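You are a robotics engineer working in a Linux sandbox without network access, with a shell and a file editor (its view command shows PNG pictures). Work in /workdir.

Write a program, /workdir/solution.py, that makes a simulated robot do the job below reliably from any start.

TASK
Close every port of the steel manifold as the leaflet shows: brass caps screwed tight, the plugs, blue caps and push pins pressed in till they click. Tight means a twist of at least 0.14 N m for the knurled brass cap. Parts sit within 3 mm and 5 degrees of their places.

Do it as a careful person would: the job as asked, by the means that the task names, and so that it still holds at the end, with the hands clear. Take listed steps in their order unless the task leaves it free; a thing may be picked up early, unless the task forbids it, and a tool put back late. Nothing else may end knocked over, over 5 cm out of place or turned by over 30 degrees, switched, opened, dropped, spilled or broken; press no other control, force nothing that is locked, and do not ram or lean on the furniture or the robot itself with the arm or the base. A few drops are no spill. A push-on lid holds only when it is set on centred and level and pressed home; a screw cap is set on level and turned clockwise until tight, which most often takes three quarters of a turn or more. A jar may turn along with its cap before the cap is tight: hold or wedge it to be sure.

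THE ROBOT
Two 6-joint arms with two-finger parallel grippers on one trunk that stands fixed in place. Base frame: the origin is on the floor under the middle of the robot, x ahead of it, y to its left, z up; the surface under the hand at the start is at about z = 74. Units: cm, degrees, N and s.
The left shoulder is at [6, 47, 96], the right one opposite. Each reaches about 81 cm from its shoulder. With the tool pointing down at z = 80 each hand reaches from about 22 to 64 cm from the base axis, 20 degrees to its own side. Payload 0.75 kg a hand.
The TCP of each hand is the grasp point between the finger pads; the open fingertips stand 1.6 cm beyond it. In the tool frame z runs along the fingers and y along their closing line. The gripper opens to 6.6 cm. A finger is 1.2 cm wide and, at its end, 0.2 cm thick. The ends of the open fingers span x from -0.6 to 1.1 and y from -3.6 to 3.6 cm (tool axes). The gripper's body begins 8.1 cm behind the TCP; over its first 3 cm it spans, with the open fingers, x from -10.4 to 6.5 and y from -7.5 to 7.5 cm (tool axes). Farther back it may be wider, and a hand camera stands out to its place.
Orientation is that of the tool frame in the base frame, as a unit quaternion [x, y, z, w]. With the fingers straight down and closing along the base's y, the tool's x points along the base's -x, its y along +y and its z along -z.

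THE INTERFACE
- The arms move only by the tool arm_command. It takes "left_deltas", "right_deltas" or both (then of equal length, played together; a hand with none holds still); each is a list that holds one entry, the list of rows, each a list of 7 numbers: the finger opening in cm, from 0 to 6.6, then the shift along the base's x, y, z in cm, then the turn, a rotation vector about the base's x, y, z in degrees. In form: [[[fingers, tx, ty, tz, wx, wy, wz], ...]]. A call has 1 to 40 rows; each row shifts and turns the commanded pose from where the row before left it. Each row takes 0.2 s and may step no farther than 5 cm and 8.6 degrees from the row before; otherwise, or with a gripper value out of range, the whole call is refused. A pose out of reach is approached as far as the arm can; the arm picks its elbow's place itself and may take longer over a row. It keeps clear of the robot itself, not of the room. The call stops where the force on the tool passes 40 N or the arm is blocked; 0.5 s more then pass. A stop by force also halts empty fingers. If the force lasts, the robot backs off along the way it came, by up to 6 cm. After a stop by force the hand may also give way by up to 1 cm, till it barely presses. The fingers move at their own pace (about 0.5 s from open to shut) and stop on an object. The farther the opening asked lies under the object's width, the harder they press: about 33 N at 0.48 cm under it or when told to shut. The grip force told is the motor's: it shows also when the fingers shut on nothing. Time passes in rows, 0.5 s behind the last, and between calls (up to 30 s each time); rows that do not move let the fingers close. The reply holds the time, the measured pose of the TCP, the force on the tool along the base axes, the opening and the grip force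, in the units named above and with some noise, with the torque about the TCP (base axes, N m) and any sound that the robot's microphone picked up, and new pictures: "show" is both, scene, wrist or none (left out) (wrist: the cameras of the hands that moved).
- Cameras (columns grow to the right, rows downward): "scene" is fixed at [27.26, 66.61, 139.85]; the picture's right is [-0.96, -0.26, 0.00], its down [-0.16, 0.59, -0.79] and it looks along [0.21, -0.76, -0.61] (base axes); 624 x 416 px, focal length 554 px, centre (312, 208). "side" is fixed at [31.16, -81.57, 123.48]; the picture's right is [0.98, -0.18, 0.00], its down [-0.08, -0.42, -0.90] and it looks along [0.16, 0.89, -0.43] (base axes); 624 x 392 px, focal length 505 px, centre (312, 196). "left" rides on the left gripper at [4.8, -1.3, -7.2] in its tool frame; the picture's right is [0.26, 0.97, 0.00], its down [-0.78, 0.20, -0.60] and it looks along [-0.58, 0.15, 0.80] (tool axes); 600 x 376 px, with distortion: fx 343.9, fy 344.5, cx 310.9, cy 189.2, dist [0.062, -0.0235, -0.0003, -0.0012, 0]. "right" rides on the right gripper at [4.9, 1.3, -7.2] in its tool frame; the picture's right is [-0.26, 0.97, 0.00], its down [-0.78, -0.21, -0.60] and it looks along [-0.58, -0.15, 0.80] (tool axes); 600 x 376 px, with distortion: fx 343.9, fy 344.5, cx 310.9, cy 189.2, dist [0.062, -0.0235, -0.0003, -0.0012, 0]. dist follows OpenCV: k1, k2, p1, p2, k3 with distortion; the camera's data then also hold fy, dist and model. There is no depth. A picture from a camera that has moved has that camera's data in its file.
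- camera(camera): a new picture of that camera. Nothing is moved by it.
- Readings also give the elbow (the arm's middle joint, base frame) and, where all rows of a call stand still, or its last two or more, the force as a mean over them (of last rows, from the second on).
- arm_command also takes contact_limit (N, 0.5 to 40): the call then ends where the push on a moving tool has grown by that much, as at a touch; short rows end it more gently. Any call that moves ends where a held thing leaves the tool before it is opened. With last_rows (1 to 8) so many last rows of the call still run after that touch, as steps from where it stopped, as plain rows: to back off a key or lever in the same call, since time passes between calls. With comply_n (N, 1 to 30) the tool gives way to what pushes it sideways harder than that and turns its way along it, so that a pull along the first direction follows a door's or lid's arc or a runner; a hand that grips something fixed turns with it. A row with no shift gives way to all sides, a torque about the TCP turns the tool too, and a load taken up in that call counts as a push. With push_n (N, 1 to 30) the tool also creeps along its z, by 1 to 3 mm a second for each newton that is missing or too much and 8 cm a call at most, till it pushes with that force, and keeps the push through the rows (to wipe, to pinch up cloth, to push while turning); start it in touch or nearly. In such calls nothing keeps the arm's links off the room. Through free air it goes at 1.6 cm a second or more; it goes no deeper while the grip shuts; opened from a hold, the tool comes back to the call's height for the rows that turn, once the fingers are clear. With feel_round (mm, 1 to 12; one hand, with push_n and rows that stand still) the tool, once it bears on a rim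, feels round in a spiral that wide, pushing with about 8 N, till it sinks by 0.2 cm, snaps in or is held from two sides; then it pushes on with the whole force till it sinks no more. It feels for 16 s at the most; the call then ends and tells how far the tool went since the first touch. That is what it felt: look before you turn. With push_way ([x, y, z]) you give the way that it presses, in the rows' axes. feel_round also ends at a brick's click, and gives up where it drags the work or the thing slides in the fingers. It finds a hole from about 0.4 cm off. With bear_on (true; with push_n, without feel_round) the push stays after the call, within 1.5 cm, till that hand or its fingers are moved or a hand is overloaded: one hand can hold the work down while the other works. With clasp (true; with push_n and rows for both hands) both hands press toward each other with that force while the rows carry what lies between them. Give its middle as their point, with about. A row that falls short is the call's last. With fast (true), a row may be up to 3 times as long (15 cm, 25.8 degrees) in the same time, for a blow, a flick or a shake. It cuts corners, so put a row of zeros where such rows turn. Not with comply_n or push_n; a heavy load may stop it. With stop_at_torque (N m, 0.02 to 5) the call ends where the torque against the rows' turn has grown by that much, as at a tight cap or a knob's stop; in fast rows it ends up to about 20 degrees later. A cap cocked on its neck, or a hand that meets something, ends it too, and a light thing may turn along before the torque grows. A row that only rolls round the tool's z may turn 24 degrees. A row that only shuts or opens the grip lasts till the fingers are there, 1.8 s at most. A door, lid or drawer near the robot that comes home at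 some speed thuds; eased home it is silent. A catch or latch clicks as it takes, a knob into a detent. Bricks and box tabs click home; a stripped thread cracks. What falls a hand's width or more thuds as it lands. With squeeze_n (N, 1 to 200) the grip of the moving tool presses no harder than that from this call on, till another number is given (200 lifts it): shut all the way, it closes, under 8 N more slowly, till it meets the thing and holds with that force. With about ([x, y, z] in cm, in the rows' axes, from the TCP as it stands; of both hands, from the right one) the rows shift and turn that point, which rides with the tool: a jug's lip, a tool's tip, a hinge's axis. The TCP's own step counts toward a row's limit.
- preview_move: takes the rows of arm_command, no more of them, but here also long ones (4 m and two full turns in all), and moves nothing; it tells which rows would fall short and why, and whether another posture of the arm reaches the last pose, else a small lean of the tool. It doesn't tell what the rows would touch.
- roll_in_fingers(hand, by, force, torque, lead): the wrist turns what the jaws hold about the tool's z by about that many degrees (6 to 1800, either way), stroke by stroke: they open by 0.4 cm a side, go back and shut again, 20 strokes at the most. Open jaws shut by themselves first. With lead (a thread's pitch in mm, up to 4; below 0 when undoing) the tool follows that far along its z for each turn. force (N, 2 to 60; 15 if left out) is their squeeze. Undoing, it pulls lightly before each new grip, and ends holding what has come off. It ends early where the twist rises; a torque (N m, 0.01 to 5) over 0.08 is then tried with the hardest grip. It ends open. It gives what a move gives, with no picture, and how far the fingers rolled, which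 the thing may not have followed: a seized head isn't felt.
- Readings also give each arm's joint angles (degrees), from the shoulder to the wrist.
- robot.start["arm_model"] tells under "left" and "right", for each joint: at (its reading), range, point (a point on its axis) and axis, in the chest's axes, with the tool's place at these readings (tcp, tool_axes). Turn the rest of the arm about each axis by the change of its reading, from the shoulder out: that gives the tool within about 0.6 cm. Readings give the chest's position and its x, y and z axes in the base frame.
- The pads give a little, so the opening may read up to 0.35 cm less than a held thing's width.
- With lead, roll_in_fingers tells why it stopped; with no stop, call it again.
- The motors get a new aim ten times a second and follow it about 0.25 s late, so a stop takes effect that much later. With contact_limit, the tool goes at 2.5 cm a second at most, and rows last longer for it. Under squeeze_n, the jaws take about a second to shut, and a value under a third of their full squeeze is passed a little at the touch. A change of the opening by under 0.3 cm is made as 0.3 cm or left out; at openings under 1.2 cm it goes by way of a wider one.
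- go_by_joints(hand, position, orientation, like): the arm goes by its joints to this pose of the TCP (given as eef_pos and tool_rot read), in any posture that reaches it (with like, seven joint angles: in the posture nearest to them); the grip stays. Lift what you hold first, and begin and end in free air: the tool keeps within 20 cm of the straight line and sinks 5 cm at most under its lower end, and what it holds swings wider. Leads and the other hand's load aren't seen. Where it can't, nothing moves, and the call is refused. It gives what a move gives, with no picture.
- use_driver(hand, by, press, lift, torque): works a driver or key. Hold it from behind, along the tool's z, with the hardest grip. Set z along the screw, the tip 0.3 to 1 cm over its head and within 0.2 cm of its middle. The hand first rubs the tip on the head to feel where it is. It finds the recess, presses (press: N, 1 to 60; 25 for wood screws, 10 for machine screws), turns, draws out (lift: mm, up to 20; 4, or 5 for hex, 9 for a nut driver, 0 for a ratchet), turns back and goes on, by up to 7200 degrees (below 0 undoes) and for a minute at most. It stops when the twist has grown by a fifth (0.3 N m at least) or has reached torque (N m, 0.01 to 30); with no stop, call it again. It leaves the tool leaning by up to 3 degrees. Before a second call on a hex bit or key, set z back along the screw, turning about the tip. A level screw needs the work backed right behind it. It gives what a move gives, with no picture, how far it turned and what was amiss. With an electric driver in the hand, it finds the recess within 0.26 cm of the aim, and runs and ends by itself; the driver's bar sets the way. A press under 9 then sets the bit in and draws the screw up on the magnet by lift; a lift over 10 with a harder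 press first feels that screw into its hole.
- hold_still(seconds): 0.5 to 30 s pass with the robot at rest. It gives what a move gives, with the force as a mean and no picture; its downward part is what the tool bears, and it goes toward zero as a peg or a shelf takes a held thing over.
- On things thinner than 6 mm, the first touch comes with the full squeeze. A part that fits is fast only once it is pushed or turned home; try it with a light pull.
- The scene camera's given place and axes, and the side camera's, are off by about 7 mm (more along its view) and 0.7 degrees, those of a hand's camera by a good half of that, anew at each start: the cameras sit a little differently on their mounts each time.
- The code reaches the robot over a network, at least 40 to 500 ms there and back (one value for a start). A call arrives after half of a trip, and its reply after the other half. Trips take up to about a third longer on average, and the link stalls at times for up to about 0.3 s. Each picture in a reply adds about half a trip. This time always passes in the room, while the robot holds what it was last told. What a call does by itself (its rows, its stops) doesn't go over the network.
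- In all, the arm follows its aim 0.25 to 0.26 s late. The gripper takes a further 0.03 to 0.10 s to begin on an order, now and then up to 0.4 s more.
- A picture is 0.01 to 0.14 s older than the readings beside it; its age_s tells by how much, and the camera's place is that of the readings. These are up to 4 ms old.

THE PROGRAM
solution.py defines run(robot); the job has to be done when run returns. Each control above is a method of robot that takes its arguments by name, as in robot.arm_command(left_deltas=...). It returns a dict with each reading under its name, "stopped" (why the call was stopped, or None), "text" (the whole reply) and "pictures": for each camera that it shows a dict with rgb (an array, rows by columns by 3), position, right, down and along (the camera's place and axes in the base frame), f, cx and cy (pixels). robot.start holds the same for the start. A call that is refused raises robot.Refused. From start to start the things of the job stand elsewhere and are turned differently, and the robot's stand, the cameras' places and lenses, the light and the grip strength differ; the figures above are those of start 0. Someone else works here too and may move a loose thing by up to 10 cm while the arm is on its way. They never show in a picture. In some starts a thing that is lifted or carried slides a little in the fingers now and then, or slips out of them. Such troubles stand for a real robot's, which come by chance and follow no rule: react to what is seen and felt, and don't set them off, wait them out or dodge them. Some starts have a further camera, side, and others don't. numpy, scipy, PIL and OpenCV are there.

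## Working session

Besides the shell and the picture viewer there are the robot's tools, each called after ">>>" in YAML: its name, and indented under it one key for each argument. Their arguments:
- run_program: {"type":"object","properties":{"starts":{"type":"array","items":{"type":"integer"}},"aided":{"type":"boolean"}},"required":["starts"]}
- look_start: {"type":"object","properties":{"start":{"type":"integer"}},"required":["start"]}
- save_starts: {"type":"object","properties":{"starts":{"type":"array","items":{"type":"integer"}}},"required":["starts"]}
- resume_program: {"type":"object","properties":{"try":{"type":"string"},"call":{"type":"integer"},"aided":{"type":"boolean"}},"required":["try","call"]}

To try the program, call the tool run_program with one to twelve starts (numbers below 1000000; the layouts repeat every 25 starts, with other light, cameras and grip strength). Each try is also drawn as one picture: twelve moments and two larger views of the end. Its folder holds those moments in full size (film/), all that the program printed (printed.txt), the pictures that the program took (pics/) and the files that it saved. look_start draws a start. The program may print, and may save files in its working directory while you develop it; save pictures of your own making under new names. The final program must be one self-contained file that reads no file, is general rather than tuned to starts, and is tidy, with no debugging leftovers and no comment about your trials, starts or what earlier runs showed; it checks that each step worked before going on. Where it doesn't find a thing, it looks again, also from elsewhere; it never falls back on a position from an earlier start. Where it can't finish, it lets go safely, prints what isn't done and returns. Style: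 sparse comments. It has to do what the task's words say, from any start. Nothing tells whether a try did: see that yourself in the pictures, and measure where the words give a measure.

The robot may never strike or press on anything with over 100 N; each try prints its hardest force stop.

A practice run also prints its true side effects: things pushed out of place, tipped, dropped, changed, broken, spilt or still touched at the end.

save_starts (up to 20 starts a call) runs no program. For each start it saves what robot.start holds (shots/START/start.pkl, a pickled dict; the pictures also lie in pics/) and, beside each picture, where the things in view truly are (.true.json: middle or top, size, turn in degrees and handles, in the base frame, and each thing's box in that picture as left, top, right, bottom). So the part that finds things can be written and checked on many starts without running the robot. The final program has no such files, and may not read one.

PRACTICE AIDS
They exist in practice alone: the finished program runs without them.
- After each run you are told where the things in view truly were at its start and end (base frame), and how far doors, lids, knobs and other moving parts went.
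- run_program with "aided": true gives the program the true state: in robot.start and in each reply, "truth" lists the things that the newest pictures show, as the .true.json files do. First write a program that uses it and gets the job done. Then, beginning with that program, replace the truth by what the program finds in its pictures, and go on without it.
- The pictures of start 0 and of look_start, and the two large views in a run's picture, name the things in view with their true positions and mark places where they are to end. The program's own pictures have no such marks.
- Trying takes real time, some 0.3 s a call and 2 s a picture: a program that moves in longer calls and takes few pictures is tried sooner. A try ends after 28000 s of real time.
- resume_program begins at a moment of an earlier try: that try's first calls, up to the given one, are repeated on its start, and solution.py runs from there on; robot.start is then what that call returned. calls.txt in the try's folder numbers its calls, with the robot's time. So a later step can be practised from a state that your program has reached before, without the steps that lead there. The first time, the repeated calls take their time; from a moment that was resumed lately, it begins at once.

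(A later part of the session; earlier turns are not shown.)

```bash
cd /workdir; cat dev/p1.py
```

```text
"""Closes every port of the steel manifold, in the order of its leaflet.

Units are cm, degrees and N. The hand cameras are tied to the fingers by the fingers' outline
and to the room by the manifold's edges; a Kalman filter learns from these how far each arm
truly is from its readings.
"""
from contextlib import suppress
from copy import copy
from functools import lru_cache, partial
from itertools import product

import cv2
import numpy as np
from scipy.spatial import ConvexHull
from scipy.spatial.transform import Rotation

UP = np.array([0.0, 0.0, 1.0])
HANDS = ("left", "right")


class Trouble(Exception):
    """A step did not work."""


# ---------------------------------------------------------------- geometry

def vec(*values):
    return np.array(values, float)


def norm(v):
    return float(np.linalg.norm(v))


def unit(v):
    return v / np.maximum(np.linalg.norm(v, axis=-1, keepdims=True), 1e-9)


def wrap(angle, period=360.0):
    return (angle + period / 2) % period - period / 2


def turn(v):
    return cv2.Rodrigues(np.radians(np.asarray(v, float)))[0]


def turn_of(R):
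    return Rotation.from_matrix(R).as_rotvec(degrees=True)


def rx(a):
    return turn((a, 0, 0))


def ry(a):
    return turn((0, a, 0))


def rz(a):
    return turn((0, 0, a))


def heading(v):
    return float(np.degrees(np.arctan2(v[1], v[0])))


def lean(way, tilt, roll=0.0):
    """Fingers down, leaning by tilt toward the heading way, closing line rolled off the level."""
    return rz(way) @ rx(roll) @ ry(-tilt) @ np.diag([-1.0, 1.0, -1.0])


def slope(f, x, step=1e-3):
    base = f(x)
    return base, np.stack([(f(x + step * e) - base) / step for e in np.eye(len(x))], -1)


def segment(a, b, count, ends=(0.0, 1.0)):
    a, b = np.asarray(a, float), np.asarray(b, float)
    s = ends[0] + (ends[1] - ends[0]) * (np.arange(count) + 0.5) / count
    return a + s[:, None] * (b - a), np.tile(unit(b - a), (count, 1))


def circle(centre, radius, count):
    a = np.arange(count) * 2 * np.pi / count
    return (np.asarray(centre, float) + radius * np.c_[np.cos(a), np.sin(a), 0 * a],
            np.c_[-np.sin(a), np.cos(a), 0 * a])


def edge_set(pieces):
    """Joins (points, tangents, sign) pieces; the sign tells which side is brighter, 0 either."""
    return (np.concatenate([p[0] for p in pieces]), np.concatenate([p[1] for p in pieces]),
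            np.concatenate([np.full(len(p[0]), p[2]) for p in pieces]))


def corners(xs, ys, zs):
    return np.array([(x, y, z) for x in xs for y in ys for z in zs], float)


def lathe(*rings):
    """The corners of a round convex body, from (height, radius) pairs."""
    return np.concatenate([circle((0, 0, z), radius, 36)[0] for z, radius in rings])


# ---------------------------------------------------------------- the things

# The manifold's frame: origin in the middle of its top, x toward the leaflet.
HALF_DEPTH, HALF_LENGTH, THICKNESS = 6.25, 12.0, 4.5
PLATE = vec(3.0, 0.0, 0.39)


def manifold_edges():
    pieces = []

    def outline(points, sign):
        for a, b in zip(points, points[1:] + points[:1]):
            pieces.append((*segment(a, b, int(norm(np.subtract(a, b)) / 0.4)), sign))

    def level(x, depth, length, z):
        return [(x - depth, -length, z), (x + depth, -length, z), (x + depth, length, z), (x - depth, length, z)]

    outline(level(0, 6.254, 12.0, 0), 1)
    outline(level(PLATE[0], 1.993, 3.09, PLATE[2]), 0)
    outline([(-6.27, 7.515, -3.11), (-6.27, -7.515, -3.11), (-6.27, -7.515, -1.495), (-6.27, 7.515, -1.495)], 1)
    for y in (-3.6, 0.0, 3.6):
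        pieces.append((*circle((-3.2, y, 0), 0.816, 20), 0))
    for side in (-1, 1):
        pieces.append((*circle((3.005, side * 9.805, 0), 1.26, 28), 0))
        pieces.append((*circle((2.98, side * 2.2, PLATE[2]), 0.398, 12), -1))
    return edge_set(pieces)


MANIFOLD_EDGES = manifold_edges()


class Kind:
    """A kind of part.

    bodies are convex and stand about its foot; tint is the colour mix that shows it. It is gripped
    across width, the fingertips low over its foot. Fallen, it lies at one of the tilts in rests,
    and is gripped at the height waist.
    """

    def __init__(self, name, bodies, tint, width, low, waist, rests):
        self.name, self.bodies, self.tint = name, bodies, np.array(tint, np.float32)
        self.width, self.low, self.waist, self.rests = width, low, waist, rests
        self.points = np.concatenate(bodies)
        self.girth, self.height = 2 * self.points[:, 1].max(), self.points[:, 2].max()
        self.radius = np.linalg.norm(self.points[:, :2], axis=1).max()
        self.oblong = self.radius > 3


def cap(radius, height, bevel):
    return [lathe((0, radius), (height - bevel, radius), (height, radius - bevel))]


def plug(base, flange, knob):
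    return [lathe((0, base - 0.15), (0.15, base), (1.1, base)), lathe((1.1, flange), (1.32, flange)),
            lathe((1.32, knob), (2.49, knob), (2.56, knob - 0.07))]


BRASS = Kind("brass cap", cap(1.245, 1.84, 0.15), (1, 0, -1), 2.46, 0.45, 0.92, (0, 90, 180))
BLUE = Kind("blue cap", cap(1.19, 1.7, 0.1), (0, -1, 1), 2.38, 0.45, 0.9, (0, 90, 180))
RED = Kind("red plug", plug(1.165, 1.55, 0.75), (1, -1, 0), 1.5, 1.68, 1.21, (0, 68, 124, 180))
YELLOW = Kind("yellow plug", plug(0.71, 1.095, 0.58), (1, 0, -1), 1.16, 1.62, 1.21, (0, 68, 114, 180))
PIN = Kind("push pin", [lathe((-1.9, 0.2), (-1.68, 0.4), (0, 0.4))] + cap(0.705, 1.15, 0.08),
           ((0.1, 0.7, -0.35), (0.1, -0.7, -0.35), (0.1, 0, 0.7)), 1.35, 0.35, 0.55, (80, 90, 180, 0))
COVER = Kind("cover", [corners((-3.45, 3.45), (-2.35, 2.35), (0, 1.4))], (0, -1, 0), 4.7, 0.35, 0.7, (0, 90, 180))
HOLDER = Kind("pin holder", [corners((-4.5, 4.5), (-2, 2), (0, 2.6))], (1, 0, -1), 4.0, 1.0, 1.3, (0,))


class Part:
    """A part and its pose (t, R)."""

    def __init__(self, kind, t, R=np.eye(3)):
        self.kind, self.t, self.R = kind, np.array(t, float), R

    @property
    def middle(self):
        return self.t + self.kind.waist * self.R[:, 2]

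    @property
    def tilt(self):
        return float(np.degrees(np.arccos(np.clip(self.R[2, 2], -1, 1))))

    def bodies(self):
        return [self.t + body @ self.R.T for body in self.kind.bodies]

    def within(self, t, R):
        return Part(self.kind, R.T @ (self.t - t), R.T @ self.R)

    def carried(self, t, R):
        return Part(self.kind, t + R @ self.t, R @ self.R)


def resting(kind, spot, R):
    """A part with the turn R that touches the level of a spot from above."""
    return Part(kind, spot - np.r_[kind.waist * R[:2, 2], (kind.points @ R[2]).min()], R)


class Port:
    """A place on the manifold: the part as it sits there, and how far it sinks from its first touch."""

    def __init__(self, name, kind, x, y, seat, depth):
        self.name, self.kind, self.depth = name, kind, depth
        self.swing = 45.0 * (kind is BRASS)
        self.seat = Part(kind, (x, y, seat), rz(90))
        self.stud = []
        if kind in (BRASS, BLUE):
            self.stud = [vec(x, y, 0) + body for body in (lathe((0, 1.25), (0.7, 1.25)),
                                                          lathe((0.7, 0.9), (seat + depth, 0.9)))]


VALVE_FACE = Port("valve face", COVER, 3.0, 0.0, 0.0, 0.39)
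STEPS = ([Port("M1", BRASS, -3.2, 9.6, 0.8, 1.2), Port("M2", BRASS, -3.2, -9.6, 0.8, 1.2)],
         [VALVE_FACE],
         [Port("right pin hole", PIN, 3.0, -2.2, 1.4, 1.9), Port("left pin hole", PIN, 3.0, 2.2, 1.4, 1.9)],
         [Port("X", BLUE, 3.0, 6.0, 0.8, 1.4), Port("Y", BLUE, 3.0, -6.0, 0.8, 1.4)],
         [Port("P", RED, 3.0, 9.8, -1.1, 1.1), Port("T", RED, 3.0, -9.8, -1.1, 1.1)],
         [Port("A", YELLOW, -3.2, 3.6, -1.1, 1.1), Port("L", YELLOW, -3.2, 0.0, -1.1, 1.1),
          Port("B", YELLOW, -3.2, -3.6, -1.1, 1.1)])
PORTS = [port for step in STEPS for port in step]


# ---------------------------------------------------------------- the gripper

def finger_edges(width):
    pieces = []
    for side in (-1, 1):
        def at(x, out, z):
            return x, side * (width / 2 + out), z
        pieces += [(*segment(at(1.511, 1.817, -2), at(0.797, 0.338, 1.5), 24, (0, 0.95)), -side),
                   (*segment(at(0.75, -0.005, 1.754), at(-0.218, -0.005, 1.74), 8, (0.12, 0.85)), -side),
                   (*segment(at(-0.218, -0.005, 1.74), at(-1.93, 0.47, -3), 30, (0.03, 1)), -side)]
    return edge_set(pieces)


def finger_hulls(width):
    hulls = []
    for side in (-1, 1):
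        def block(xs, outs, z):
            return corners(xs, [side * (width / 2 + out) for out in outs], [z])
        root = block((-2.0, 1.8), (0.35, 2.35), -3.2)
        hulls += [np.r_[block((-0.22, 0.75), (0, 0.24), 1.75), root],
                  np.r_[root, block((-2.5, 2.9), (0.2, 3.0), -3.7), block((-2.5, 3.0), (0.2, 3.4), -6.0)]]
    return hulls


@lru_cache(maxsize=64)
def gripper_points(hand, width):
    """Points that fill the gripper, in the tool's frame."""
    def block(xs, ys, z):
        return corners(xs, ys, [z]).reshape(2, 2, 3)

    def solid(front, back, spacing):
        points = np.array([front, back])
        for axis in range(3):
            a, b = np.take(points, 0, axis), np.take(points, 1, axis)
            points = np.linspace(a, b, int(np.abs(b - a).max() / spacing) + 2, axis=axis)
        return points.reshape(-1, 3)

    def box(xs, ys, zs, spacing):
        return solid(block(xs, ys, zs[0]), block(xs, ys, zs[1]), spacing)

    eye = camera_mount(hand)[0][1]
    pieces = [box((-3.2, 3.2), (-7.5, 7.5), (-8.1, -11), 1.3), box((-4.5, 4.5), (-4.5, 4.5), (-11, -22), 2.5),
              box((4.3, 6.5), (eye - 1, eye + 1), (-7.05, -8.8), 0.8), box((-10.4, -6), (-2.5, 2.5), (-8, -13), 2)]
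    for side in (-1, 1):
        tip, root, base, end = (block(xs, [side * (width / 2 + out) for out in outs], z) for xs, outs, z in (
            ((-0.22, 0.75), (0, 0.24), 1.75), ((-2, 1.8), (0.35, 2.35), -3.2), ((-2.5, 2.9), (0.2, 3), -3.7),
            ((-2.5, 3), (0.2, 3.4), -8.1)))
        pieces += [solid(tip, root, 0.7), solid(base, end, 1.1)]
    return np.concatenate(pieces)


def camera_mount(hand):
    side = 1 if hand == "right" else -1
    along = unit(vec(-0.5765, -side * 0.1525, 0.8027))
    right = vec(-side * 0.256, 0.9667, 0)
    right = unit(right - right @ along * along)
    return vec(4.82, side * 1.28, -7.25), np.array([right, np.cross(along, right), along]).T


class Chain:
    """An arm's kinematics. Joints: swivel, shoulder, elbow, forearm roll, wrist pitch, tool roll."""

    CRANK = 11.23
    FLANGE = np.array([[0.0, 0, 1], [0, 1, 0], [-1, 0, 0]])

    def __init__(self, model, chest):
        points = np.array(model["point"], float)
        self.shoulder = points[1] + np.round(chest, 1)
        self.upper, self.fore = norm(points[3] - points[1]), norm(points[5] - points[3])
        self.hand = norm(model["tcp"] - points[5])

    def frames(self, q):
        swivel = rz(q[0])
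        elbow = self.shoulder + self.upper * (swivel @ ry(q[1] + self.CRANK - 90))[:, 0]
        fore = swivel @ ry(q[1] + q[2] - 90)
        wrist = elbow + self.fore * fore[:, 0]
        hand = fore @ rx(q[3]) @ ry(q[4])
        axes = np.array([UP, swivel[:, 1], swivel[:, 1], fore[:, 0], hand[:, 1], hand[:, 0]])
        pivots = np.array([self.shoulder, self.shoulder, elbow, wrist, wrist, wrist])
        return wrist + self.hand * hand[:, 0], hand @ rx(q[5]) @ self.FLANGE, axes, pivots

    def pose(self, q):
        return self.frames(q)[:2]

    def levers(self, q):
        """Each joint's torque (N m) for a newton along each axis at the TCP."""
        p, _, axes, pivots = self.frames(q)
        return np.cross(axes, p - pivots) / 100

    def wrist_distance(self, p, R):
        return norm(p - self.hand * R[:, 2] - self.shoulder)

    def joints(self, p, R):
        """The joints for a pose, or for the nearest one that leaves the elbow bent."""
        w = p - self.hand * R[:, 2] - self.shoulder
        a, b = self.upper, self.fore
        d = min(norm(w), 0.9945 * (a + b))
        rise = np.degrees(np.arctan2(w[2], norm(w[:2])) + np.arccos((a * a + d * d - b * b) / (2 * a * d)))
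        bend = np.degrees(np.arccos((d * d - a * a - b * b) / (2 * a * b)))
        fore = rz(heading(w)) @ ry(bend - rise)
        z = fore.T @ R[:, 2]
        twist, pitch = np.degrees(np.arctan2(z[1], -z[2])), np.degrees(np.arccos(np.clip(z[0], -1, 1)))
        y = (fore @ rx(twist) @ ry(pitch)).T @ R[:, 1]
        return vec(heading(w), 90 - rise - self.CRANK, bend + self.CRANK, twist, pitch,
                   np.degrees(np.arctan2(y[2], y[1])))

    def way_to(self, p):
        return heading(np.asarray(p)[:2] - self.shoulder[:2])
```

```bash
cd /workdir; cat dev/p2.py
```

```text
# ---------------------------------------------------------------- pictures

def sample(image, uv):
    uv = np.asarray(uv, np.float32)
    flat = uv.reshape(-1, uv.shape[-2], 2)
    out = cv2.remap(image, flat[..., 0], flat[..., 1], cv2.INTER_LINEAR, borderMode=cv2.BORDER_REPLICATE)
    return out.reshape(uv.shape[:-1] + image.shape[2:])


class View:
    """A picture with its lens and its camera's pose (t, R) in the room."""

    def __init__(self, picture):
        self.rgb = np.asarray(picture["rgb"], np.float32)
        self.grey = cv2.cvtColor(self.rgb, cv2.COLOR_RGB2GRAY)
        self.size = vec(*self.grey.shape[::-1])
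        self.focal = vec(picture["f"], picture.get("fy", picture["f"]))
        self.centre = vec(picture["cx"], picture["cy"])
        self.dist = np.array(picture.get("dist", np.zeros(5)), float)
        self.t = np.array(picture["position"], float)
        self.R = np.array([picture["right"], picture["down"], picture["along"]], float).T
        self.hidden = np.zeros(self.grey.shape, bool)
        self.screens = []

    def pixels(self, c):
        depth = np.maximum(c[..., 2], 0.05)
        x, y = c[..., 0] / depth, c[..., 1] / depth
        k1, k2, p1, p2, k3 = self.dist
        r = np.minimum(x * x + y * y, 2.0)
        gain = 1 + r * (k1 + r * (k2 + r * k3))
        xx, yy, xy = np.minimum(x * x, 2), np.minimum(y * y, 2), np.clip(x * y, -1, 1)
        return np.stack([x * gain + 2 * p1 * xy + p2 * (r + 2 * xx),
                         y * gain + p1 * (r + 2 * yy) + 2 * p2 * xy], -1) * self.focal + self.centre

    def local(self, points):
        return (np.asarray(points, float) - self.t) @ self.R

    def project(self, points):
        return self.pixels(self.local(points))

    def on_level(self, uv, z):
        ideal = (np.asarray(uv, float).reshape(-1, 1, 2) - self.centre) / self.focal
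        ideal = cv2.undistortPoints(ideal, np.eye(3), self.dist).reshape(-1, 2)
        rays = np.c_[ideal, np.ones(len(ideal))] @ self.R.T
        return self.t + rays * ((z - self.t[2]) / np.minimum(rays[:, 2], -1e-3))[:, None]

    def shows(self, uv, border=3):
        return np.all((uv >= border) & (uv <= self.size - 1 - border), -1)

    def screen(self, hulls, grow=2):
        """Notes convex bodies (camera frame) that hide what lies behind them."""
        for hull in hulls:
            mask = self.silhouette([hull], grow)
            if mask.any():
                self.hidden = self.hidden | mask
                self.screens = self.screens + [np.unique(ConvexHull(hull).equations.round(6), axis=0)]

    def behind(self, bodies):
        """This view with further screens, given in the room's frame."""
        view = copy(self)
        view.screen([self.local(body) for body in bodies])
        return view

    def sees(self, points, margin=0.07):
        """Which points (camera frame) are in the picture and behind no screen."""
        clear = self.shows(self.pixels(points)) & (points[:, 2] > 1.5)
        for planes in self.screens:
            rate = points @ planes[:, :3].T
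            cut = (margin - planes[:, 3]) / np.where(np.abs(rate) < 1e-9, 1e-9, rate)
            enter = np.where(rate < 0, cut, 0).max(1)
            clear &= enter >= np.where(rate >= 0, cut, 1).min(1).clip(max=1)
        return clear

    def silhouette(self, hulls, grow=0):
        """The mask of convex bodies given by their corners in the camera's frame."""
        mask = np.zeros(self.grey.shape, np.uint8)
        for hull in hulls:
            if hull[:, 2].max() > 0.5:
                uv = np.clip(self.pixels(hull), -8000, 8000) * 8
                cv2.fillConvexPoly(mask, cv2.convexHull(np.rint(uv).astype(np.int32)), 1, cv2.LINE_8, 3)
        return cv2.dilate(mask, np.ones((2 * grow + 1,) * 2, np.uint8)) > 0


def normals(view, points, tangents):
    uv = view.pixels(points)
    along = unit(view.pixels(points + 0.01 * tangents) - uv)
    return uv, along, np.c_[along[:, 1], -along[:, 0]]


def find_edges(view, image, points, tangents, sign, reach, least):
    """Looks across each model edge for the nearest strong step in the image."""
    uv, along, across = normals(view, points, tangents)
    s = np.arange(-reach - 1, reach + 1.01, 0.5)
    line = uv[:, None] + s[None, :, None] * across[:, None]
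    profile = sum(sample(image, line + k * along[:, None]) for k in (-1, 0, 1)) / 3
    step = profile[:, 2:] - profile[:, :-2]
    if image.ndim == 3:
        step = np.linalg.norm(step, axis=-1)
    else:
        step = np.where(sign[:, None] == 0, np.abs(step), step * sign[:, None])
    s, rows = s[1:-1], np.arange(len(uv))
    k = np.argmax((step * np.exp(-0.5 * (s / reach) ** 2))[:, 1:-1], 1) + 1
    a, b, c = step[rows, k - 1], step[rows, k], step[rows, k + 1]
    shift = s[k] + 0.5 * np.clip(0.5 * (a - c) / np.minimum(a - 2 * b + c, -1e-6), -1, 1)
    visible = view.sees(points)
    return visible, visible & (b > least) & (b >= a) & (b >= c), uv + across * shift[:, None], across


class Fit:
    """Fits an outline to a picture.

    outline(x) gives the edges in the thing's frame, place(x) that frame's (t, R) in the camera's.
    x has a prior of zero with the given covariance.
    """

    NOISE = 0.7

    def __init__(self, view, image, outline, place, covariance, reaches, start=None, least=5.0):
        prior = np.linalg.inv(covariance)
        x = np.zeros(len(prior)) if start is None else np.array(start, float)
        self.covariance, self.hits, self.share = covariance, 0, 0.0
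        for reach in reaches:
            points, tangents, sign = outline(x)
            if not len(points):
                break
            t, R = place(x)
            visible, found, uv, across = find_edges(view, image, t + points @ R.T, tangents @ R.T, sign, reach, least)

            def misses(y):
                t, R = place(y)
                return np.sum((view.pixels(t + points[found] @ R.T) - uv[found]) * across[found], 1)

            scale = max(0.6, reach / 4)
            miss, J = slope(misses, x)
            move = np.zeros(len(x))
            for k in range(8):
                weight = 1 / (1 + ((miss + J @ move) / (scale * (3 if k < 2 else 1))) ** 2) / self.NOISE ** 2
                information = prior + J.T @ (J * weight[:, None])
                move = -np.linalg.solve(information, prior @ x + J.T @ (weight * miss))
            x = x + move
            self.covariance = np.linalg.inv(information)
            self.hits = int(np.sum(np.abs(misses(x)) < 1.0))
            self.share = self.hits / max(int(visible.sum()), 1)
        self.x = x


def outline_of(view, bodies, t, R, spacing=3.0):
    """The edges of convex bodies that bound their joint silhouette, given their pose in the camera."""
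    rims = []
    for body in bodies:
        uv = view.pixels(t + body @ R.T).astype(np.float32)
        order = cv2.convexHull(uv, returnPoints=False)[:, 0]
        order = np.r_[order, order[0]]
        rims.append((body[order], uv[order]))
    pieces = []
    for points, uv in rims:
        run = np.r_[0, np.cumsum(np.linalg.norm(np.diff(uv, axis=0), axis=1))]
        s = np.arange(0.5, run[-1], max(spacing, run[-1] / 150))
        k = np.searchsorted(run, s) - 1
        part = ((s - run[k]) / (run[k + 1] - run[k]))[:, None]
        free = np.array([all(other is uv or cv2.pointPolygonTest(other, at, True) < -1.5 for _, other in rims)
                         for at in (uv[k] + part * (uv[k + 1] - uv[k])).tolist()], bool)
        sides = points[k + 1] - points[k]
        pieces.append(((points[k] + part * sides)[free], unit(sides)[free], -1))
    return edge_set(pieces)


def fit_part(view, part, shift, twist, reaches, axes=np.eye(3)):
    """The part as the picture shows it; shift and twist are its leeway along the given axes."""
    kind, middle = part.kind, part.kind.height / 2 * UP
    shank_hidden = kind is PIN and not view.sees(view.local([part.t - part.R[:, 2]]))[0]
    bodies = kind.bodies[1:] if shank_hidden else kind.bodies

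    def moved(x):
        R = turn(axes @ x[3:]) @ part.R
        return Part(kind, part.t + axes @ x[:3] + (part.R - R) @ middle, R)

    def place(x):
        seen = moved(x).within(view.t, view.R)
        return seen.t, seen.R

    image, leeway = view.rgb @ kind.tint, np.r_[shift, twist]
    starts = [np.zeros(6)] + [side * leeway * np.eye(6)[k] for k in range(3) if shift[k] > 0.3 for side in (-0.8, 0.8)]
    fit = max((Fit(view, image, lambda x: outline_of(view, bodies, *place(x)), place, np.diag(leeway ** 2), reaches, x)
               for x in starts), key=lambda fit: fit.hits * fit.share)
    return moved(fit.x), fit


def greenness(rgb):
    return 3 * (rgb[..., 1] - (rgb[..., 0] + rgb[..., 2]) / 2) / (rgb.sum(-1) + 30)


def steel_map(view):
    """+1 for bare bright grey, -1 for the green mat, else 0."""
    rgb = cv2.GaussianBlur(view.rgb, (0, 0), 1.0)
    green, bright = greenness(rgb), rgb.max(-1)
    greenish = (green > 0.1) & (rgb[..., 1] >= bright)
    if greenish.mean() < 0.01:
        return np.zeros_like(green)
    mat = greenish & (green > 0.45 * np.median(green[greenish]))
    steel = ~mat & (bright > 0.8 * np.median(bright[mat])) & (rgb.min(-1) > 0.72 * bright)
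    return (steel.astype(np.float32) - mat) * ~view.hidden


def search_manifold(views, centre, span, yaws, scales=(1.0,), cell=0.25):
    """The best (score, middle, yaw, scale) for a grey slab on the mat, seen from above."""
    axis = np.arange(-span - 16, span + 16, cell)
    grid = centre + np.stack(np.meshgrid(axis, axis, [0.0], indexing="ij"), -1)[:, :, 0]
    plan = np.zeros(grid.shape[:2], np.float32)
    for view in views:
        uv = view.project(grid)
        plan += sample(steel_map(view), uv) * (view.shows(uv, 0) & (view.local(grid)[..., 2] > 1)) / len(views)
    near = np.arange(-16, 16.01, cell)
    patch = np.stack(np.meshgrid(near, near, [0.0], indexing="ij"), -1)[:, :, 0]
    best = (-np.inf,)
    for yaw in yaws:
        for scale in scales:
            local = np.abs(patch @ rz(yaw)) / scale
            out = np.maximum(local[..., 0] - HALF_DEPTH, local[..., 1] - HALF_LENGTH)
            inner, rim, ring = out < 0, (out < 0) & (out > -1.2), (out >= 0) & (out < 1.2)
            mould = 0.2 * inner / inner.sum() + 0.35 * rim / rim.sum() - 0.45 * ring / ring.sum()
            score = cv2.matchTemplate(plan, mould.astype(np.float32), cv2.TM_CCORR)
            i, j = np.unravel_index(np.argmax(score), score.shape)
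            if score[i, j] > best[0]:
                best = (float(score[i, j]), grid[i + len(near) // 2, j + len(near) // 2], float(yaw), scale)
    return best


# ---------------------------------------------------------------- calibration

class Calibration:
    """Kalman filter over the manifold's pose and each arm's errors."""

    # Per arm: joint offsets, sag, base shift and turn, tool shift and turn, what is left over.
    SPREAD = np.r_[[1.0, 1.0, 1.0, 2.5, 2.0, 2.5], [0.4] * 3, [0.25] * 3, [0.3] * 3, [0.12] * 3, [0.3] * 3,
                   [0.03] * 3, [0.08] * 3]
    LEFT_OVER = slice(21, 27)

    def __init__(self):
        size = len(self.SPREAD)
        self.part = {hand: slice(4 + k * size, 4 + (k + 1) * size) for k, hand in enumerate(HANDS)}
        self.x = np.zeros(4 + 2 * size)
        self.P = np.diag(np.r_[3.0, 3.0, 0.3, 5.0, self.SPREAD, self.SPREAD] ** 2)

    def manifold(self, x=None):
        x = self.x if x is None else x
        return x[:3], rz(x[3])

    def joint_offsets(self, arm):
        return self.x[self.part[arm.hand]][:6]

    def tool(self, arm, q, x=None):
        """Where the tool truly is at the joint readings q."""
        e = (self.x if x is None else x)[self.part[arm.hand]]
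        load = arm.chain.levers(q)[:, 2]
        p, R = arm.chain.pose(q + e[:6] + vec(0, e[6] / 0.6, e[7] / 0.35, 0, e[8] / 0.2, 0) * load)
        base = turn(e[12:15])
        p, R = arm.chain.shoulder + base @ (p - arm.chain.shoulder) + e[9:12], base @ R
        return p + R @ e[15:18] + e[21:24], turn(e[24:27]) @ R @ turn(e[18:21])

    def seen_from(self, arm, x):
        """The manifold's pose in the hand camera's frame."""
        (p, R), (t, M) = self.tool(arm, arm.q, x), self.manifold(x)
        camera = R @ arm.mount[1]
        return camera.T @ (t - p - R @ arm.mount[0]), camera.T @ M

    def forget(self, hand, distance):
        keep = np.exp(-distance / 12.0)
        rows = np.arange(len(self.x))[self.part[hand]][self.LEFT_OVER]
        self.x[rows] *= keep
        self.P[rows] *= keep
        self.P[:, rows] *= keep
        self.P[rows, rows] += (1 - keep ** 2) * self.SPREAD[self.LEFT_OVER] ** 2

    def observe(self, arm, view, reaches, guesses=(None,), least_share=0.5):
        """Fits the manifold in a hand camera's picture and learns from it."""
        t0, R0 = self.seen_from(arm, self.x)

        def place(z):
            return t0 + R0 @ z[:3], R0 @ turn(z[3:])

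        def expected(x):
            t, R = self.seen_from(arm, x)
            return np.r_[R0.T @ (t - t0), turn_of(R0.T @ R)]

        H = slope(expected, self.x)[1]
        S = H @ self.P @ H.T
        fit = max((Fit(view, view.grey, lambda z: MANIFOLD_EDGES, place, S, reaches, guess) for guess in guesses),
                  key=lambda fit: fit.hits)
        say(2, 'manifold fit', fit.hits, round(fit.share, 2), fit.x)
        if fit.hits < 30 or fit.share < least_share:
            return False
        gain = self.P @ H.T @ np.linalg.inv(S)
        for _ in range(3):
            self.x = self.x + gain @ (fit.x - expected(self.x))
        self.P = self.P - gain @ (S - fit.covariance) @ gain.T
        self.P = (self.P + self.P.T) / 2
        return True


# ---------------------------------------------------------------- an arm

class Arm:
    """One arm, moved by its true pose, with its joints' friction allowed for."""

    SLACK = vec(0.25, 0.9, 0.42, 0.05, 0.05, 0.2)
    STIFFNESS = vec(1.8, 4.0, 3.55, 0.6, 1.4, 0.35)

    def __init__(self, robot, hand, calibration):
        self.robot, self.hand, self.calibration = robot, hand, calibration
        self.chain = Chain(robot.start["arm_model"][hand], robot.start["chest position"])
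        self.mount = camera_mount(hand)
        self.mirror = vec(1, 1 if hand == "left" else -1, 1)
        self.opening = 6.6
        self.sounds = ""
        self.held = self.grasp = self.q = None
        self.read(robot.start)
        self.aim = self.q - self.sag(self.q)

    def read(self, reply):
        name = self.hand + "_"
        R = Rotation.from_quat(reply[name + "tool_rot"]).as_matrix()
        p = np.array(reply[name + "eef_pos"], float)
        if self.q is not None:
            before = self.chain.pose(self.q)
            self.calibration.forget(self.hand, norm(p - before[0]) + 0.2 * norm(turn_of(R @ before[1].T)) + 0.1)
        self.q = self.chain.joints(p, R)
        self.width = reply[name + "grip_width"]
        self.torque = np.array(reply[name + "torque"], float)
        self.stopped = reply.get("stopped")
        self.sounds += "".join(line for line in reply["text"].splitlines() if line.startswith("heard"))
        self.reply = reply

    def sag(self, q):
        return -vec(0, 1.85, 1.9, 0, 1.3, 0) * self.chain.levers(q)[:, 2]

    def pose(self):
        return self.calibration.tool(self, self.q)

    def joints_for(self, p, R, rounds=4):
        read_p, read_R = np.array(p, float), R
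        for _ in range(rounds):
            q = self.chain.joints(read_p, read_R)
            (own_p, own_R), (true_p, true_R) = self.chain.pose(q), self.calibration.tool(self, q)
            read_p, read_R = own_p + p - true_p, R @ true_R.T @ own_R
        return self.chain.joints(read_p, read_R)

    def send(self, aims, still=1, **options):
        """Runs the joint aims as rows."""
        rows, (p, R) = [], self.chain.pose(self.aim)
        for aim in aims:
            next_p, next_R = self.chain.pose(aim)
            shift, twist = next_p - p, turn_of(next_R @ R.T)
            count = int(max(norm(shift) / 4.8, norm(twist) / 8.3)) + 1
            rows += [[self.opening, *(shift / count), *(twist / count)]] * count
            p, R, self.aim = next_p, next_R, np.array(aim)
        rows += [[self.opening] + [0.0] * 6] * still
        rows = [[float(value) for value in row] for row in rows]
        while rows:
            now, rows = rows[:40], rows[40:]
            try:
                self.read(self.robot.arm_command(**{self.hand + "_deltas": [now]}, **options))
            except self.robot.Refused as refusal:
                self.stopped = str(refusal)
            if self.stopped:
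                self.aim = self.q - self.sag(self.q)
                return False
        return True

    def follow(self, poses, load=None, still=1, **options):
        """Goes through true poses; load is the force that the tool is to put on what it touches."""
        start = q = self.q
        play = np.clip(self.aim + self.sag(q) - q, -self.SLACK, self.SLACK)
        aims, run = [], np.zeros(6)
        for p, R in poses:
            next_q = self.joints_for(p, R)
            step, q = next_q - q, next_q
            play = np.clip(play + 6 * step, -self.SLACK, self.SLACK)
            run = np.where(run * step > 0, run + step, step)
            push = 0 if load is None else self.chain.levers(q) @ load / self.STIFFNESS
            aims.append(q - self.sag(q) + play + push)
        done = self.send(aims, still, **options)
        if done and load is None:
            rest = self.q - self.sag(self.q)
            dragged = (np.abs(run) > 0.3) & (np.abs(self.q - start) > 0.3)
            self.aim = np.where(dragged, rest + self.SLACK * np.sign(run),
                                np.clip(self.aim, rest - self.SLACK, rest + self.SLACK))
        return done

    def path(self, goals, step=3.0):
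        poses, (p, R) = [], self.pose()
        for next_p, next_R in goals:
            twist = turn_of(next_R @ R.T)
            count = int(max(norm(next_p - p) / step, norm(twist) / (2.3 * step))) + 1
            poses += [(p + (next_p - p) * k / count, turn(twist * k / count) @ R) for k in range(1, count + 1)]
            p, R = next_p, next_R
        return poses

    def move(self, *goals, step=3.0, **options):
        if not self.follow(self.path(goals, step), **options):
            raise Trouble(f"the {self.hand} arm was stopped: {self.stopped}")

    def above(self, p, R, height, slant=1.0):
        """A pose on a slanted way down to (p, R), along which no joint turns round."""
        side = slant * rz(self.chain.way_to(p))[:, 1]
        return p + height * (UP + 0.2 * side), turn(-1.5 * height * side) @ R

    def sink(self, p, R, heights, slant=1.0):
        for height in heights:
            self.move(self.above(p, R, height, slant), step=1.0, still=2)

    def ease(self, rise):
        """Takes the load off the tool and raises it."""
        p, R = self.pose()
        self.move((p, R), still=2)
        self.move((p + rise * UP, R), step=0.5, still=2)

    def twist(self, angle):
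        """Rolls the wrist clockwise and gives the torque that this meets."""
        self.send([self.aim + vec(0, 0, 0, 0, 0, angle * k / 3) for k in (1, 2, 3)], still=2)
        return float(-self.torque @ self.pose()[1][:, 2])

    def grip(self, opening, **options):
        self.opening = opening
        self.send([], still=3, **options)

    def shut(self):
        self.grip(0.0)
        self.send([], still=4)

    def holds(self):
        return self.held is not None and self.grasp.least - 0.45 < self.width < self.grasp.width + 0.3

    def look(self):
        """A fresh picture of the hand camera, with the fingers masked."""
        self.send([], still=1, show="wrist")
        view = View(self.reply["pictures"][self.hand])
        t, R = self.mount
        view.screen([(hull - t) @ R for hull in finger_hulls(self.width)], 4)
        self.locate(view)
        return view

    def locate(self, view):
        p, R = self.pose()
        view.t, view.R = p + R @ self.mount[0], R @ self.mount[1]

    def find_mount(self):
        """Finds the camera's true place on the gripper from the open fingers' outline."""
        view = self.look()
        view.screens = []
        t0, R0 = camera_mount(self.hand)
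        edges = points, tangents, sign = finger_edges(self.width)
        across = normals(view, (points - t0) @ R0, tangents @ R0)[2] * sign[:, None]
        axis = np.arange(-1.0, 1.01, 0.09)
        shifts = np.stack(np.meshgrid(axis, axis, 1.4 * axis), -1).reshape(-1, 3)
        uv = view.pixels((points[None] - t0 - shifts[:, None]) @ R0)
        image = cv2.GaussianBlur(np.log(view.rgb[..., 1] + 20), (0, 0), 1.5)
        contrast = sample(image, uv + 3 * across) - sample(image, uv - 3 * across)
        start = np.r_[shifts[np.argmax(np.clip(contrast, -0.5, 0.5).sum(1))], 0, 0, 0]

        def place(x):
            R = R0 @ turn(x[3:])
            return -R.T @ (t0 + x[:3]), R.T

        fit = Fit(view, np.ascontiguousarray(view.rgb[..., 1]), lambda x: edges, place,
                  np.diag(vec(0.3, 0.3, 0.45, 0.3, 0.3, 0.3) ** 2), (8, 5, 3, 2, 2), start)
        if fit.share > 0.7:
            self.mount = t0 + fit.x[:3], R0 @ turn(fit.x[3:])
        return fit.share > 0.7
```

```bash
cd /workdir; cat dev/p3.py; cat dev/final; cat dev/mk; cat tmp/lg.py; cat dev/x2.py
```

```text
# ---------------------------------------------------------------- finding the parts

MAT_COLOUR = vec(0.385, 0.495, 0.40)


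def colour_masks(view):
    """Where the picture has each kind's colour, with the mat as the standard of colour."""
    rgb = cv2.GaussianBlur(view.rgb, (0, 0), 0.6)
    mat = (greenness(rgb) > 0.07) & (rgb[..., 1] >= rgb.max(-1)) & (rgb[..., 2] > 0.55 * rgb[..., 1]) & ~view.hidden
    gains = MAT_COLOUR / np.median(rgb[mat], 0) if mat.mean() > 0.02 else vec(1, 1, 1) / 255
    hue, depth, bright = cv2.split(cv2.cvtColor((rgb * gains).astype(np.float32), cv2.COLOR_RGB2HSV))

    def near(middle, span):
        return np.abs(wrap(hue - middle)) < span

    gold = near(52, 22) & (depth > 0.57) | near(78, 28) & (depth > 0.42)
    masks = {RED: near(2, 16) & (depth > 0.5), BLUE: near(220, 25) & (depth > 0.4), BRASS: gold, YELLOW: gold,
             HOLDER: near(36, 16) & (depth > 0.3) & (depth < 0.64), COVER: (depth < 0.16) & (bright < 0.44),
             PIN: (depth < 0.2) & (bright > 0.48), "grey": (depth < 0.16) & (bright > 0.3),
             "mat": near(128, 40) & (depth > 0.1)}
    yellowness = (hue - 45.8) / 4 + (depth - 0.75) / 0.1 + (bright - 0.76) / 0.2
    return {kind: mask & ~view.hidden for kind, mask in masks.items()}, bright, yellowness


def middle_of(mask):
    moments = cv2.moments(mask.view(np.uint8), True)
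    return vec(moments["m10"], moments["m01"]) / max(moments["m00"], 1)


def match(view, blob, kind, R, table):
    """Lays a part with the turn R on the table so that it covers the blob; gives it and how well."""
    points = kind.points @ R.T
    low, high = points.min(0), points.max(0)
    level = table + (high[2] - low[2]) / 2
    aim = view.on_level(middle_of(blob), level)[0]
    part = Part(kind, aim - (low + high) / 2, R)
    for step in range(3):
        whole = view.silhouette([view.local(body) for body in part.bodies()])
        shape = whole & ~view.hidden
        if not shape.any():
            return part, 0.0
        if step < 2:
            part.t += aim - view.on_level(middle_of(shape), level)[0]
    rim = cv2.convexHull(view.project(np.concatenate(part.bodies())).astype(np.float32))[:, 0]
    in_view = min(1.0, shape.sum() / whole.sum() + 0.25, view.shows(rim, -2).mean() + 0.25)
    return part, in_view * (shape & blob).sum() / (shape | blob).sum()


def pins_in(holder):
    return [Part(PIN, holder.t + holder.R @ vec(x, 0, HOLDER.height)) for x in (-2.2, 2.2)]


def detect(view, table):
    """The loose parts that stand in a picture, each with a score."""
    (masks, bright, yellowness), found = colour_masks(view), []
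    for kinds in ((RED,), (BLUE,), (BRASS, YELLOW), (COVER,), (HOLDER,)):
        mask = masks[kinds[0]].view(np.uint8)
        if kinds[0].oblong:
            mask = cv2.morphologyEx(mask, cv2.MORPH_OPEN, np.ones((5, 5), np.uint8))
        count, labels, stats, middles = cv2.connectedComponentsWithStats(mask)
        for k in range(1, count):
            spot = view.on_level(middles[k], table + kinds[0].height / 2)[0]
            distance = norm(spot - view.t)
            size = np.sqrt(stats[k, cv2.CC_STAT_AREA]) * distance / view.focal[0] / kinds[0].radius
            if distance > 55 or not 0.8 < size < 3.2 or not view.sees(view.local(spot[None]), 0)[0]:
                continue
            blob = labels == k
            ring = (cv2.dilate(blob.view(np.uint8), np.ones((11, 11), np.uint8)) > 0) & ~blob & ~view.hidden
            if masks["mat"][ring].mean() < 0.15:
                continue
            yaws = range(0, 180, 10) if kinds[0].oblong else (0,)
            bonus = 0.08 * np.median(yellowness[blob & (bright >= np.median(bright[blob]))])
            part, score = max((match(view, blob, kind, rz(yaw), table) for kind in kinds for yaw in yaws),
                              key=lambda pair: pair[1] + bonus * (pair[0].kind is YELLOW))
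            if score > 0.5:
                found.append((part, score + 0.08 * (part.kind is HOLDER)))
    for holder, score in [pair for pair in found if pair[0].kind is HOLDER]:
        for pin in pins_in(holder):
            head = view.silhouette([view.local(pin.bodies()[1])]) & ~view.hidden
            if head.any() and masks[PIN][head].mean() > 0.3:
                found.append((pin, score))
    return found


def patches(view, kind, top, ground):
    """The blobs of a kind's colour on the mat, the manifold's top or other ground (both masks)."""
    masks, bright, _ = colour_masks(view)
    mask, top = masks[kind], top & masks[PIN]
    if kind is PIN:
        mask = mask & (bright > np.where(top, 1.16 * np.median(bright[top]) if top.any() else 0, 0.6))
        mask |= masks["grey"] & ~ground
    mask = cv2.morphologyEx(mask.view(np.uint8), cv2.MORPH_OPEN, np.ones((5, 5) if kind.oblong else (3, 3), np.uint8))
    mask |= cv2.morphologyEx(mask, cv2.MORPH_CLOSE, np.ones((13, 13), np.uint8)) & (bright > 0.7)
    mask = cv2.morphologyEx(mask, cv2.MORPH_CLOSE, np.ones((3, 3), np.uint8))
    for contour in cv2.findContours(mask, cv2.RETR_EXTERNAL, cv2.CHAIN_APPROX_SIMPLE)[0]:
        if cv2.contourArea(contour) > 50:
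            blob = cv2.drawContours(np.zeros_like(mask), [contour], 0, 1, -1)
            ring = (cv2.dilate(blob, np.ones((11, 11), np.uint8)) > blob) & ~view.hidden
            if ring.any() and (masks["mat"] | ground)[ring].mean() > 0.3:
                yield (blob > 0) & ~view.hidden


def crossing(looks):
    """Where the sight lines to the blobs of (view, blob) pairs meet."""
    rays = [unit(view.on_level(middle_of(blob), 0)[0] - view.t) for view, blob in looks]
    across = [np.eye(3) - np.outer(ray, ray) for ray in rays]
    return np.linalg.solve(sum(across), sum(A @ view.t for A, (view, _) in zip(across, looks)))


def right_way_round(view, part):
    """Above 0 if the end of a hollow part that faces the camera looks as it should, below 0 if not."""
    kind = part.kind
    part = fit_part(view, part, (0.1, 0.1, 0.05), (0.01, 0.01, 3), (4, 3, 2))[0]
    facing = part.R[:, 2] @ unit(view.t - part.middle)
    face = corners(np.linspace(-3.2, 3.2, 65), np.linspace(-2.1, 2.1, 43), [kind.height * (facing > 0)])
    if kind is COVER:
        face = face[np.hypot(np.abs(face[:, 0]) - 2.2, face[:, 1]) > 0.85]
    else:
        face = face[np.hypot(face[:, 0], face[:, 1]) < kind.radius - 0.28]
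    face = view.local(part.t + face @ part.R.T)
    visible = view.sees(face)
    if abs(facing) < 0.3 or visible.mean() < 0.6:
        return 0.0
    shade = np.log(sample(cv2.GaussianBlur(view.rgb.max(-1), (0, 0), 0.8), view.pixels(face[visible])) + 10)
    plane = np.c_[face[visible], np.ones(visible.sum())]
    hollowness = np.ptp(np.percentile(shade - plane @ np.linalg.lstsq(plane, shade, rcond=1e-6)[0], (3, 97)))
    say(1, 'bore', facing, hollowness)
    return -facing * np.clip(np.log(hollowness / 0.25 + 1e-3), -1, 1)


def pose_of(kind, looks, floors):
    """The (part, score) that best explains the blobs of (view, blob) pairs."""
    middle = crossing(looks)[2]

    def turned(way, tilt, spin):
        return rz(way) @ ry(tilt) @ rz(spin)

    def matches(way, tilt, spin, floor=None):
        R = turned(way, tilt, spin)
        floor = floor or max(middle - np.ptp(kind.points @ R[2]) / 2, floors[0])
        return zip(*[match(view, blob, kind, R, floor) for view, blob in looks])

    def score(pose):
        parts, scores = matches(*pose)
        restful = (pose[1] in kind.rests) + (pose[3] is not None) / 2
        return np.mean(scores) - 0.1 * np.std([part.t for part in parts], 0).sum() + 0.04 * restful - pose[1] * 1e-5

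    coarse = product({*range(0, 181, 15), *kind.rests}, range(0, 360, 20), (0, 90) if kind.oblong else (0,))
    best = max(((way, tilt, spin, None) for tilt, way, spin in coarse
                if tilt % 180 or not spin and (kind.oblong or not way)), key=score)
    for step in (12, 8, 4):
        best = max(((*best[:3], floor) for floor in [None] + floors), key=score)
        tilts = [np.clip(best[1] + b, 0, 180) for b in (-step, 0, step)] + list(kind.rests)
        best = max(((best[0] + a, tilt, *best[2:]) for a in (-step, 0, step) for tilt in tilts), key=score)
    seen, scores = matches(*best)
    say(1, 'pose', middle, best, np.array(scores))
    part = Part(kind, np.mean([part.t for part in seen], 0), seen[0].R)
    if kind in (BRASS, BLUE, COVER) and sum(right_way_round(view, one) for (view, _), one in zip(looks, seen)) < 0:
        part = Part(kind, part.t + kind.height * part.R[:, 2], turned(best[0] + 180, 180 - best[1], best[2]))
    return part, np.mean(scores)
#!/usr/bin/env python3
import re,ast,builtins
src=''.join(open(f'/workdir/dev/p{k}.py').read().strip('\n')+'\n\n\n' for k in range(1,6)).rstrip('\n')+'\n'
src=''.join(l for l in src.splitlines(True) if not re.match(r'\s*(say\(|TAG\[0\] =)',l))
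tree=ast.parse(src)
open('/workdir/solution.py','w').write(src)
loads={n.id for n in ast.walk(tree) if isinstance(n,ast.Name) and isinstance(n.ctx,ast.Load)}
attrs={n.attr for n in ast.walk(tree) if isinstance(n,ast.Attribute) and isinstance(n.ctx,ast.Load)}
defined=set(dir(builtins))
for n in ast.walk(tree):
    if isinstance(n,(ast.FunctionDef,ast.ClassDef)):
        defined.add(n.name)
        if n.name not in loads|attrs and n.name not in('run','__init__'):print('unused def',n.name)
    if isinstance(n,ast.alias):
        defined.add(n.asname or n.name)
        if (n.asname or n.name) not in loads:print('unused import',n.name)
    if isinstance(n,ast.Name) and isinstance(n.ctx,ast.Store):
        defined.add(n.id)
        if n.id not in loads|attrs and n.id!='_':print('unused name',n.id)
    if isinstance(n,ast.Attribute) and isinstance(n.ctx,ast.Store) and n.attr not in attrs:print('unused attr',n.attr)
    if isinstance(n,ast.arg):defined.add(n.arg)
    if isinstance(n,ast.ExceptHandler) and n.name:defined.add(n.name)
    if isinstance(n,ast.FunctionDef):
        L={m.id for m in ast.walk(n) if isinstance(m,ast.Name) and isinstance(m.ctx,ast.Load)}
        S={m.id for m in ast.walk(n) if isinstance(m,ast.Name) and isinstance(m.ctx,ast.Store)}|{a.arg for a in n.args.args}|{h.name for h in ast.walk(n) if isinstance(h,ast.ExceptHandler) and h.name}
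        if S-L-{'_'}:print('unused in',n.name,S-L-{'_'})
print('undefined',loads-defined)
print(len(src.splitlines()),'lines; long:',[(i+1,len(l)) for i,l in enumerate(src.splitlines()) if len(l)>120])
#!/bin/bash
cd /workdir/dev; cat "$@" hook.py > ../solution.py
import pickle,cv2,numpy as np,sys,glob
def rundir(n):
    n,*s=str(n).split('_'); return sorted(glob.glob(f'/workdir/runs/{int(n):03d}_start'+(s[0] if s else '*')))[0]
def load(n):
    st,L,N=pickle.load(open(rundir(n)+'/log.pkl','rb'))
    return st,L,N
def picture(L,i,cam=None):
    P=L[i-1][3]['pictures']; cam=cam or [c for c in P if c in('left','right')][0]
    p=dict(P[cam]); p['rgb']=cv2.imdecode(p['rgb'],1); p['cam']=cam
    return p
def sheet(ims,cols,out,scale=1):
    h=max(i.shape[0] for i in ims);w=max(i.shape[1] for i in ims)
    rows=(len(ims)+cols-1)//cols
    S=np.zeros((rows*h,cols*w,3),np.uint8)
    for k,i in enumerate(ims):
        S[k//cols*h:k//cols*h+i.shape[0],k%cols*w:k%cols*w+i.shape[1]]=i
    if scale!=1:S=cv2.resize(S,None,fx=scale,fy=scale,interpolation=cv2.INTER_AREA if scale<1 else cv2.INTER_CUBIC)
    cv2.imwrite(out,S)
def pic(L,i,cam=None,rot=True):
    i=min(withpics(L),key=lambda k:abs(k-i-.1))
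    p=picture(L,i,cam)
    im=np.ascontiguousarray(p['rgb'][:,:,::-1])
    if rot and p['cam'] in('left','right'): im=np.ascontiguousarray(im[::-1,::-1])
    cv2.putText(im,f'{i} {L[i-1][1]}',(4,16),0,.55,(0,0,255),2); return im
def withpics(L,a=1,b=10**9):
    return [i+1 for i,l in enumerate(L) if l[3].get('pictures') and a<=i+1<=b]
if __name__=='__main__':
    st,L,N=load(sys.argv[1])
    ims=[]
    for a in sys.argv[4:]:
        if '-' in a:
            lo,hi=map(int,a.split('-')); ims+=[pic(L,i,list(L[i-1][3]['pictures'])[0]) for i in withpics(L,lo,hi)]
        else:
            i,*c=a.split(':'); ims.append(pic(L,int(i),*c))
    sheet(ims,int(sys.argv[2]),'/workdir/tmp/a.png',float(sys.argv[3]))

DROPS = {'valve face': 4}
STEPS = STEPS[:2]
ATTEMPTS = 26; LAST = 3
_fit_into = Job.fit_into
def fit_into(self, arm, port):
    if DROPS.get(port.name):
        DROPS[port.name] -= 1
        rng = np.random.default_rng(int(abs(arm.q).sum() * 1000))
        bench = self.bench
        R = self.stance(arm, arm.held, bench.seat(port), bench.obstacles(None, port), port.kind.width + 1, port.swing)
        entry = tool_for(arm.held, bench.seat(port).t + port.depth * UP, rz(port.swing) @ R)
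        goal = arm.above(*entry, 4.4)
        if rng.uniform() < 0.08:
            self.travel(arm, *goal)
            h = rng.uniform(1, 4); arm.sink(*entry, [h]); arm.grip(min(arm.width + 1.0, 6.6)); where = f'over port {h:.1f}'
            p, R0 = arm.pose(); arm.move((p + 3 * UP, R0))
        else:
            p, R0 = arm.pose()
            arm.move((vec(*p[:2], goal[0][2] - 2), R0), step=1.5)
            poses = arm.path([goal], 2.0)
            k = int(rng.uniform(0.0, 0.7) * len(poses))
            if k: arm.move(*poses[:k])
            where = f'at {arm.pose()[0].round()}'
            if port.kind is COVER and rng.uniform() < 0.6:
                p, R0 = arm.pose(); arm.move((p + 1 * UP, lean(arm.chain.way_to(p), 0, rng.uniform(-25, 25))))
                poses = [(arm.pose()[0] + vec(0, 0.3 * j, 0), arm.pose()[1]) for j in range(1, 5)]; k = 0
            arm.opening = min(arm.width + 1.0, 6.6)
            arm.move(*poses[k:k + 4])
        arm.shut()
        raise Trouble('drop ' + where)
    return _fit_into(self, arm, port)
Job.fit_into = fit_into
FLIP = [90, 180]
_plans = Bench.plans
def plans(self, port):
    parts = [p for p in self.loose if p.kind is COVER]
    if port.kind is COVER and parts and FLIP:
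        part = parts[0]; obstacles = self.obstacles(part); goal = FLIP[0]
        if abs(part.tilt - goal) < 10 or part.tilt > goal:
            FLIP.pop(0); return plans(self, port)
        starts = cheapest((best_stance(arm, g, part, obstacles, g.opening)[0], arm, g) for arm in self.arms
                          for g in [Clasp(COVER, lean(0, a), b) for a in range(goal - 60, goal - 29, 5) for b in (-2.4, 0, 2.4)])
        out = cheapest((c + best_stance(arm, g, there, obstacles, g.width + 1)[0], arm, g, part, there) for c, arm, g in starts[:10]
                       for there in [resting(COVER, s, rz(y) @ ry(goal)) for s in self.spots(COVER, part)[:60:12] for y in range(0, 360, 20)])
        if out: return out
        FLIP.clear()
    return _plans(self, port)
Bench.plans = plans
DROPS = {'valve face': 2}
```

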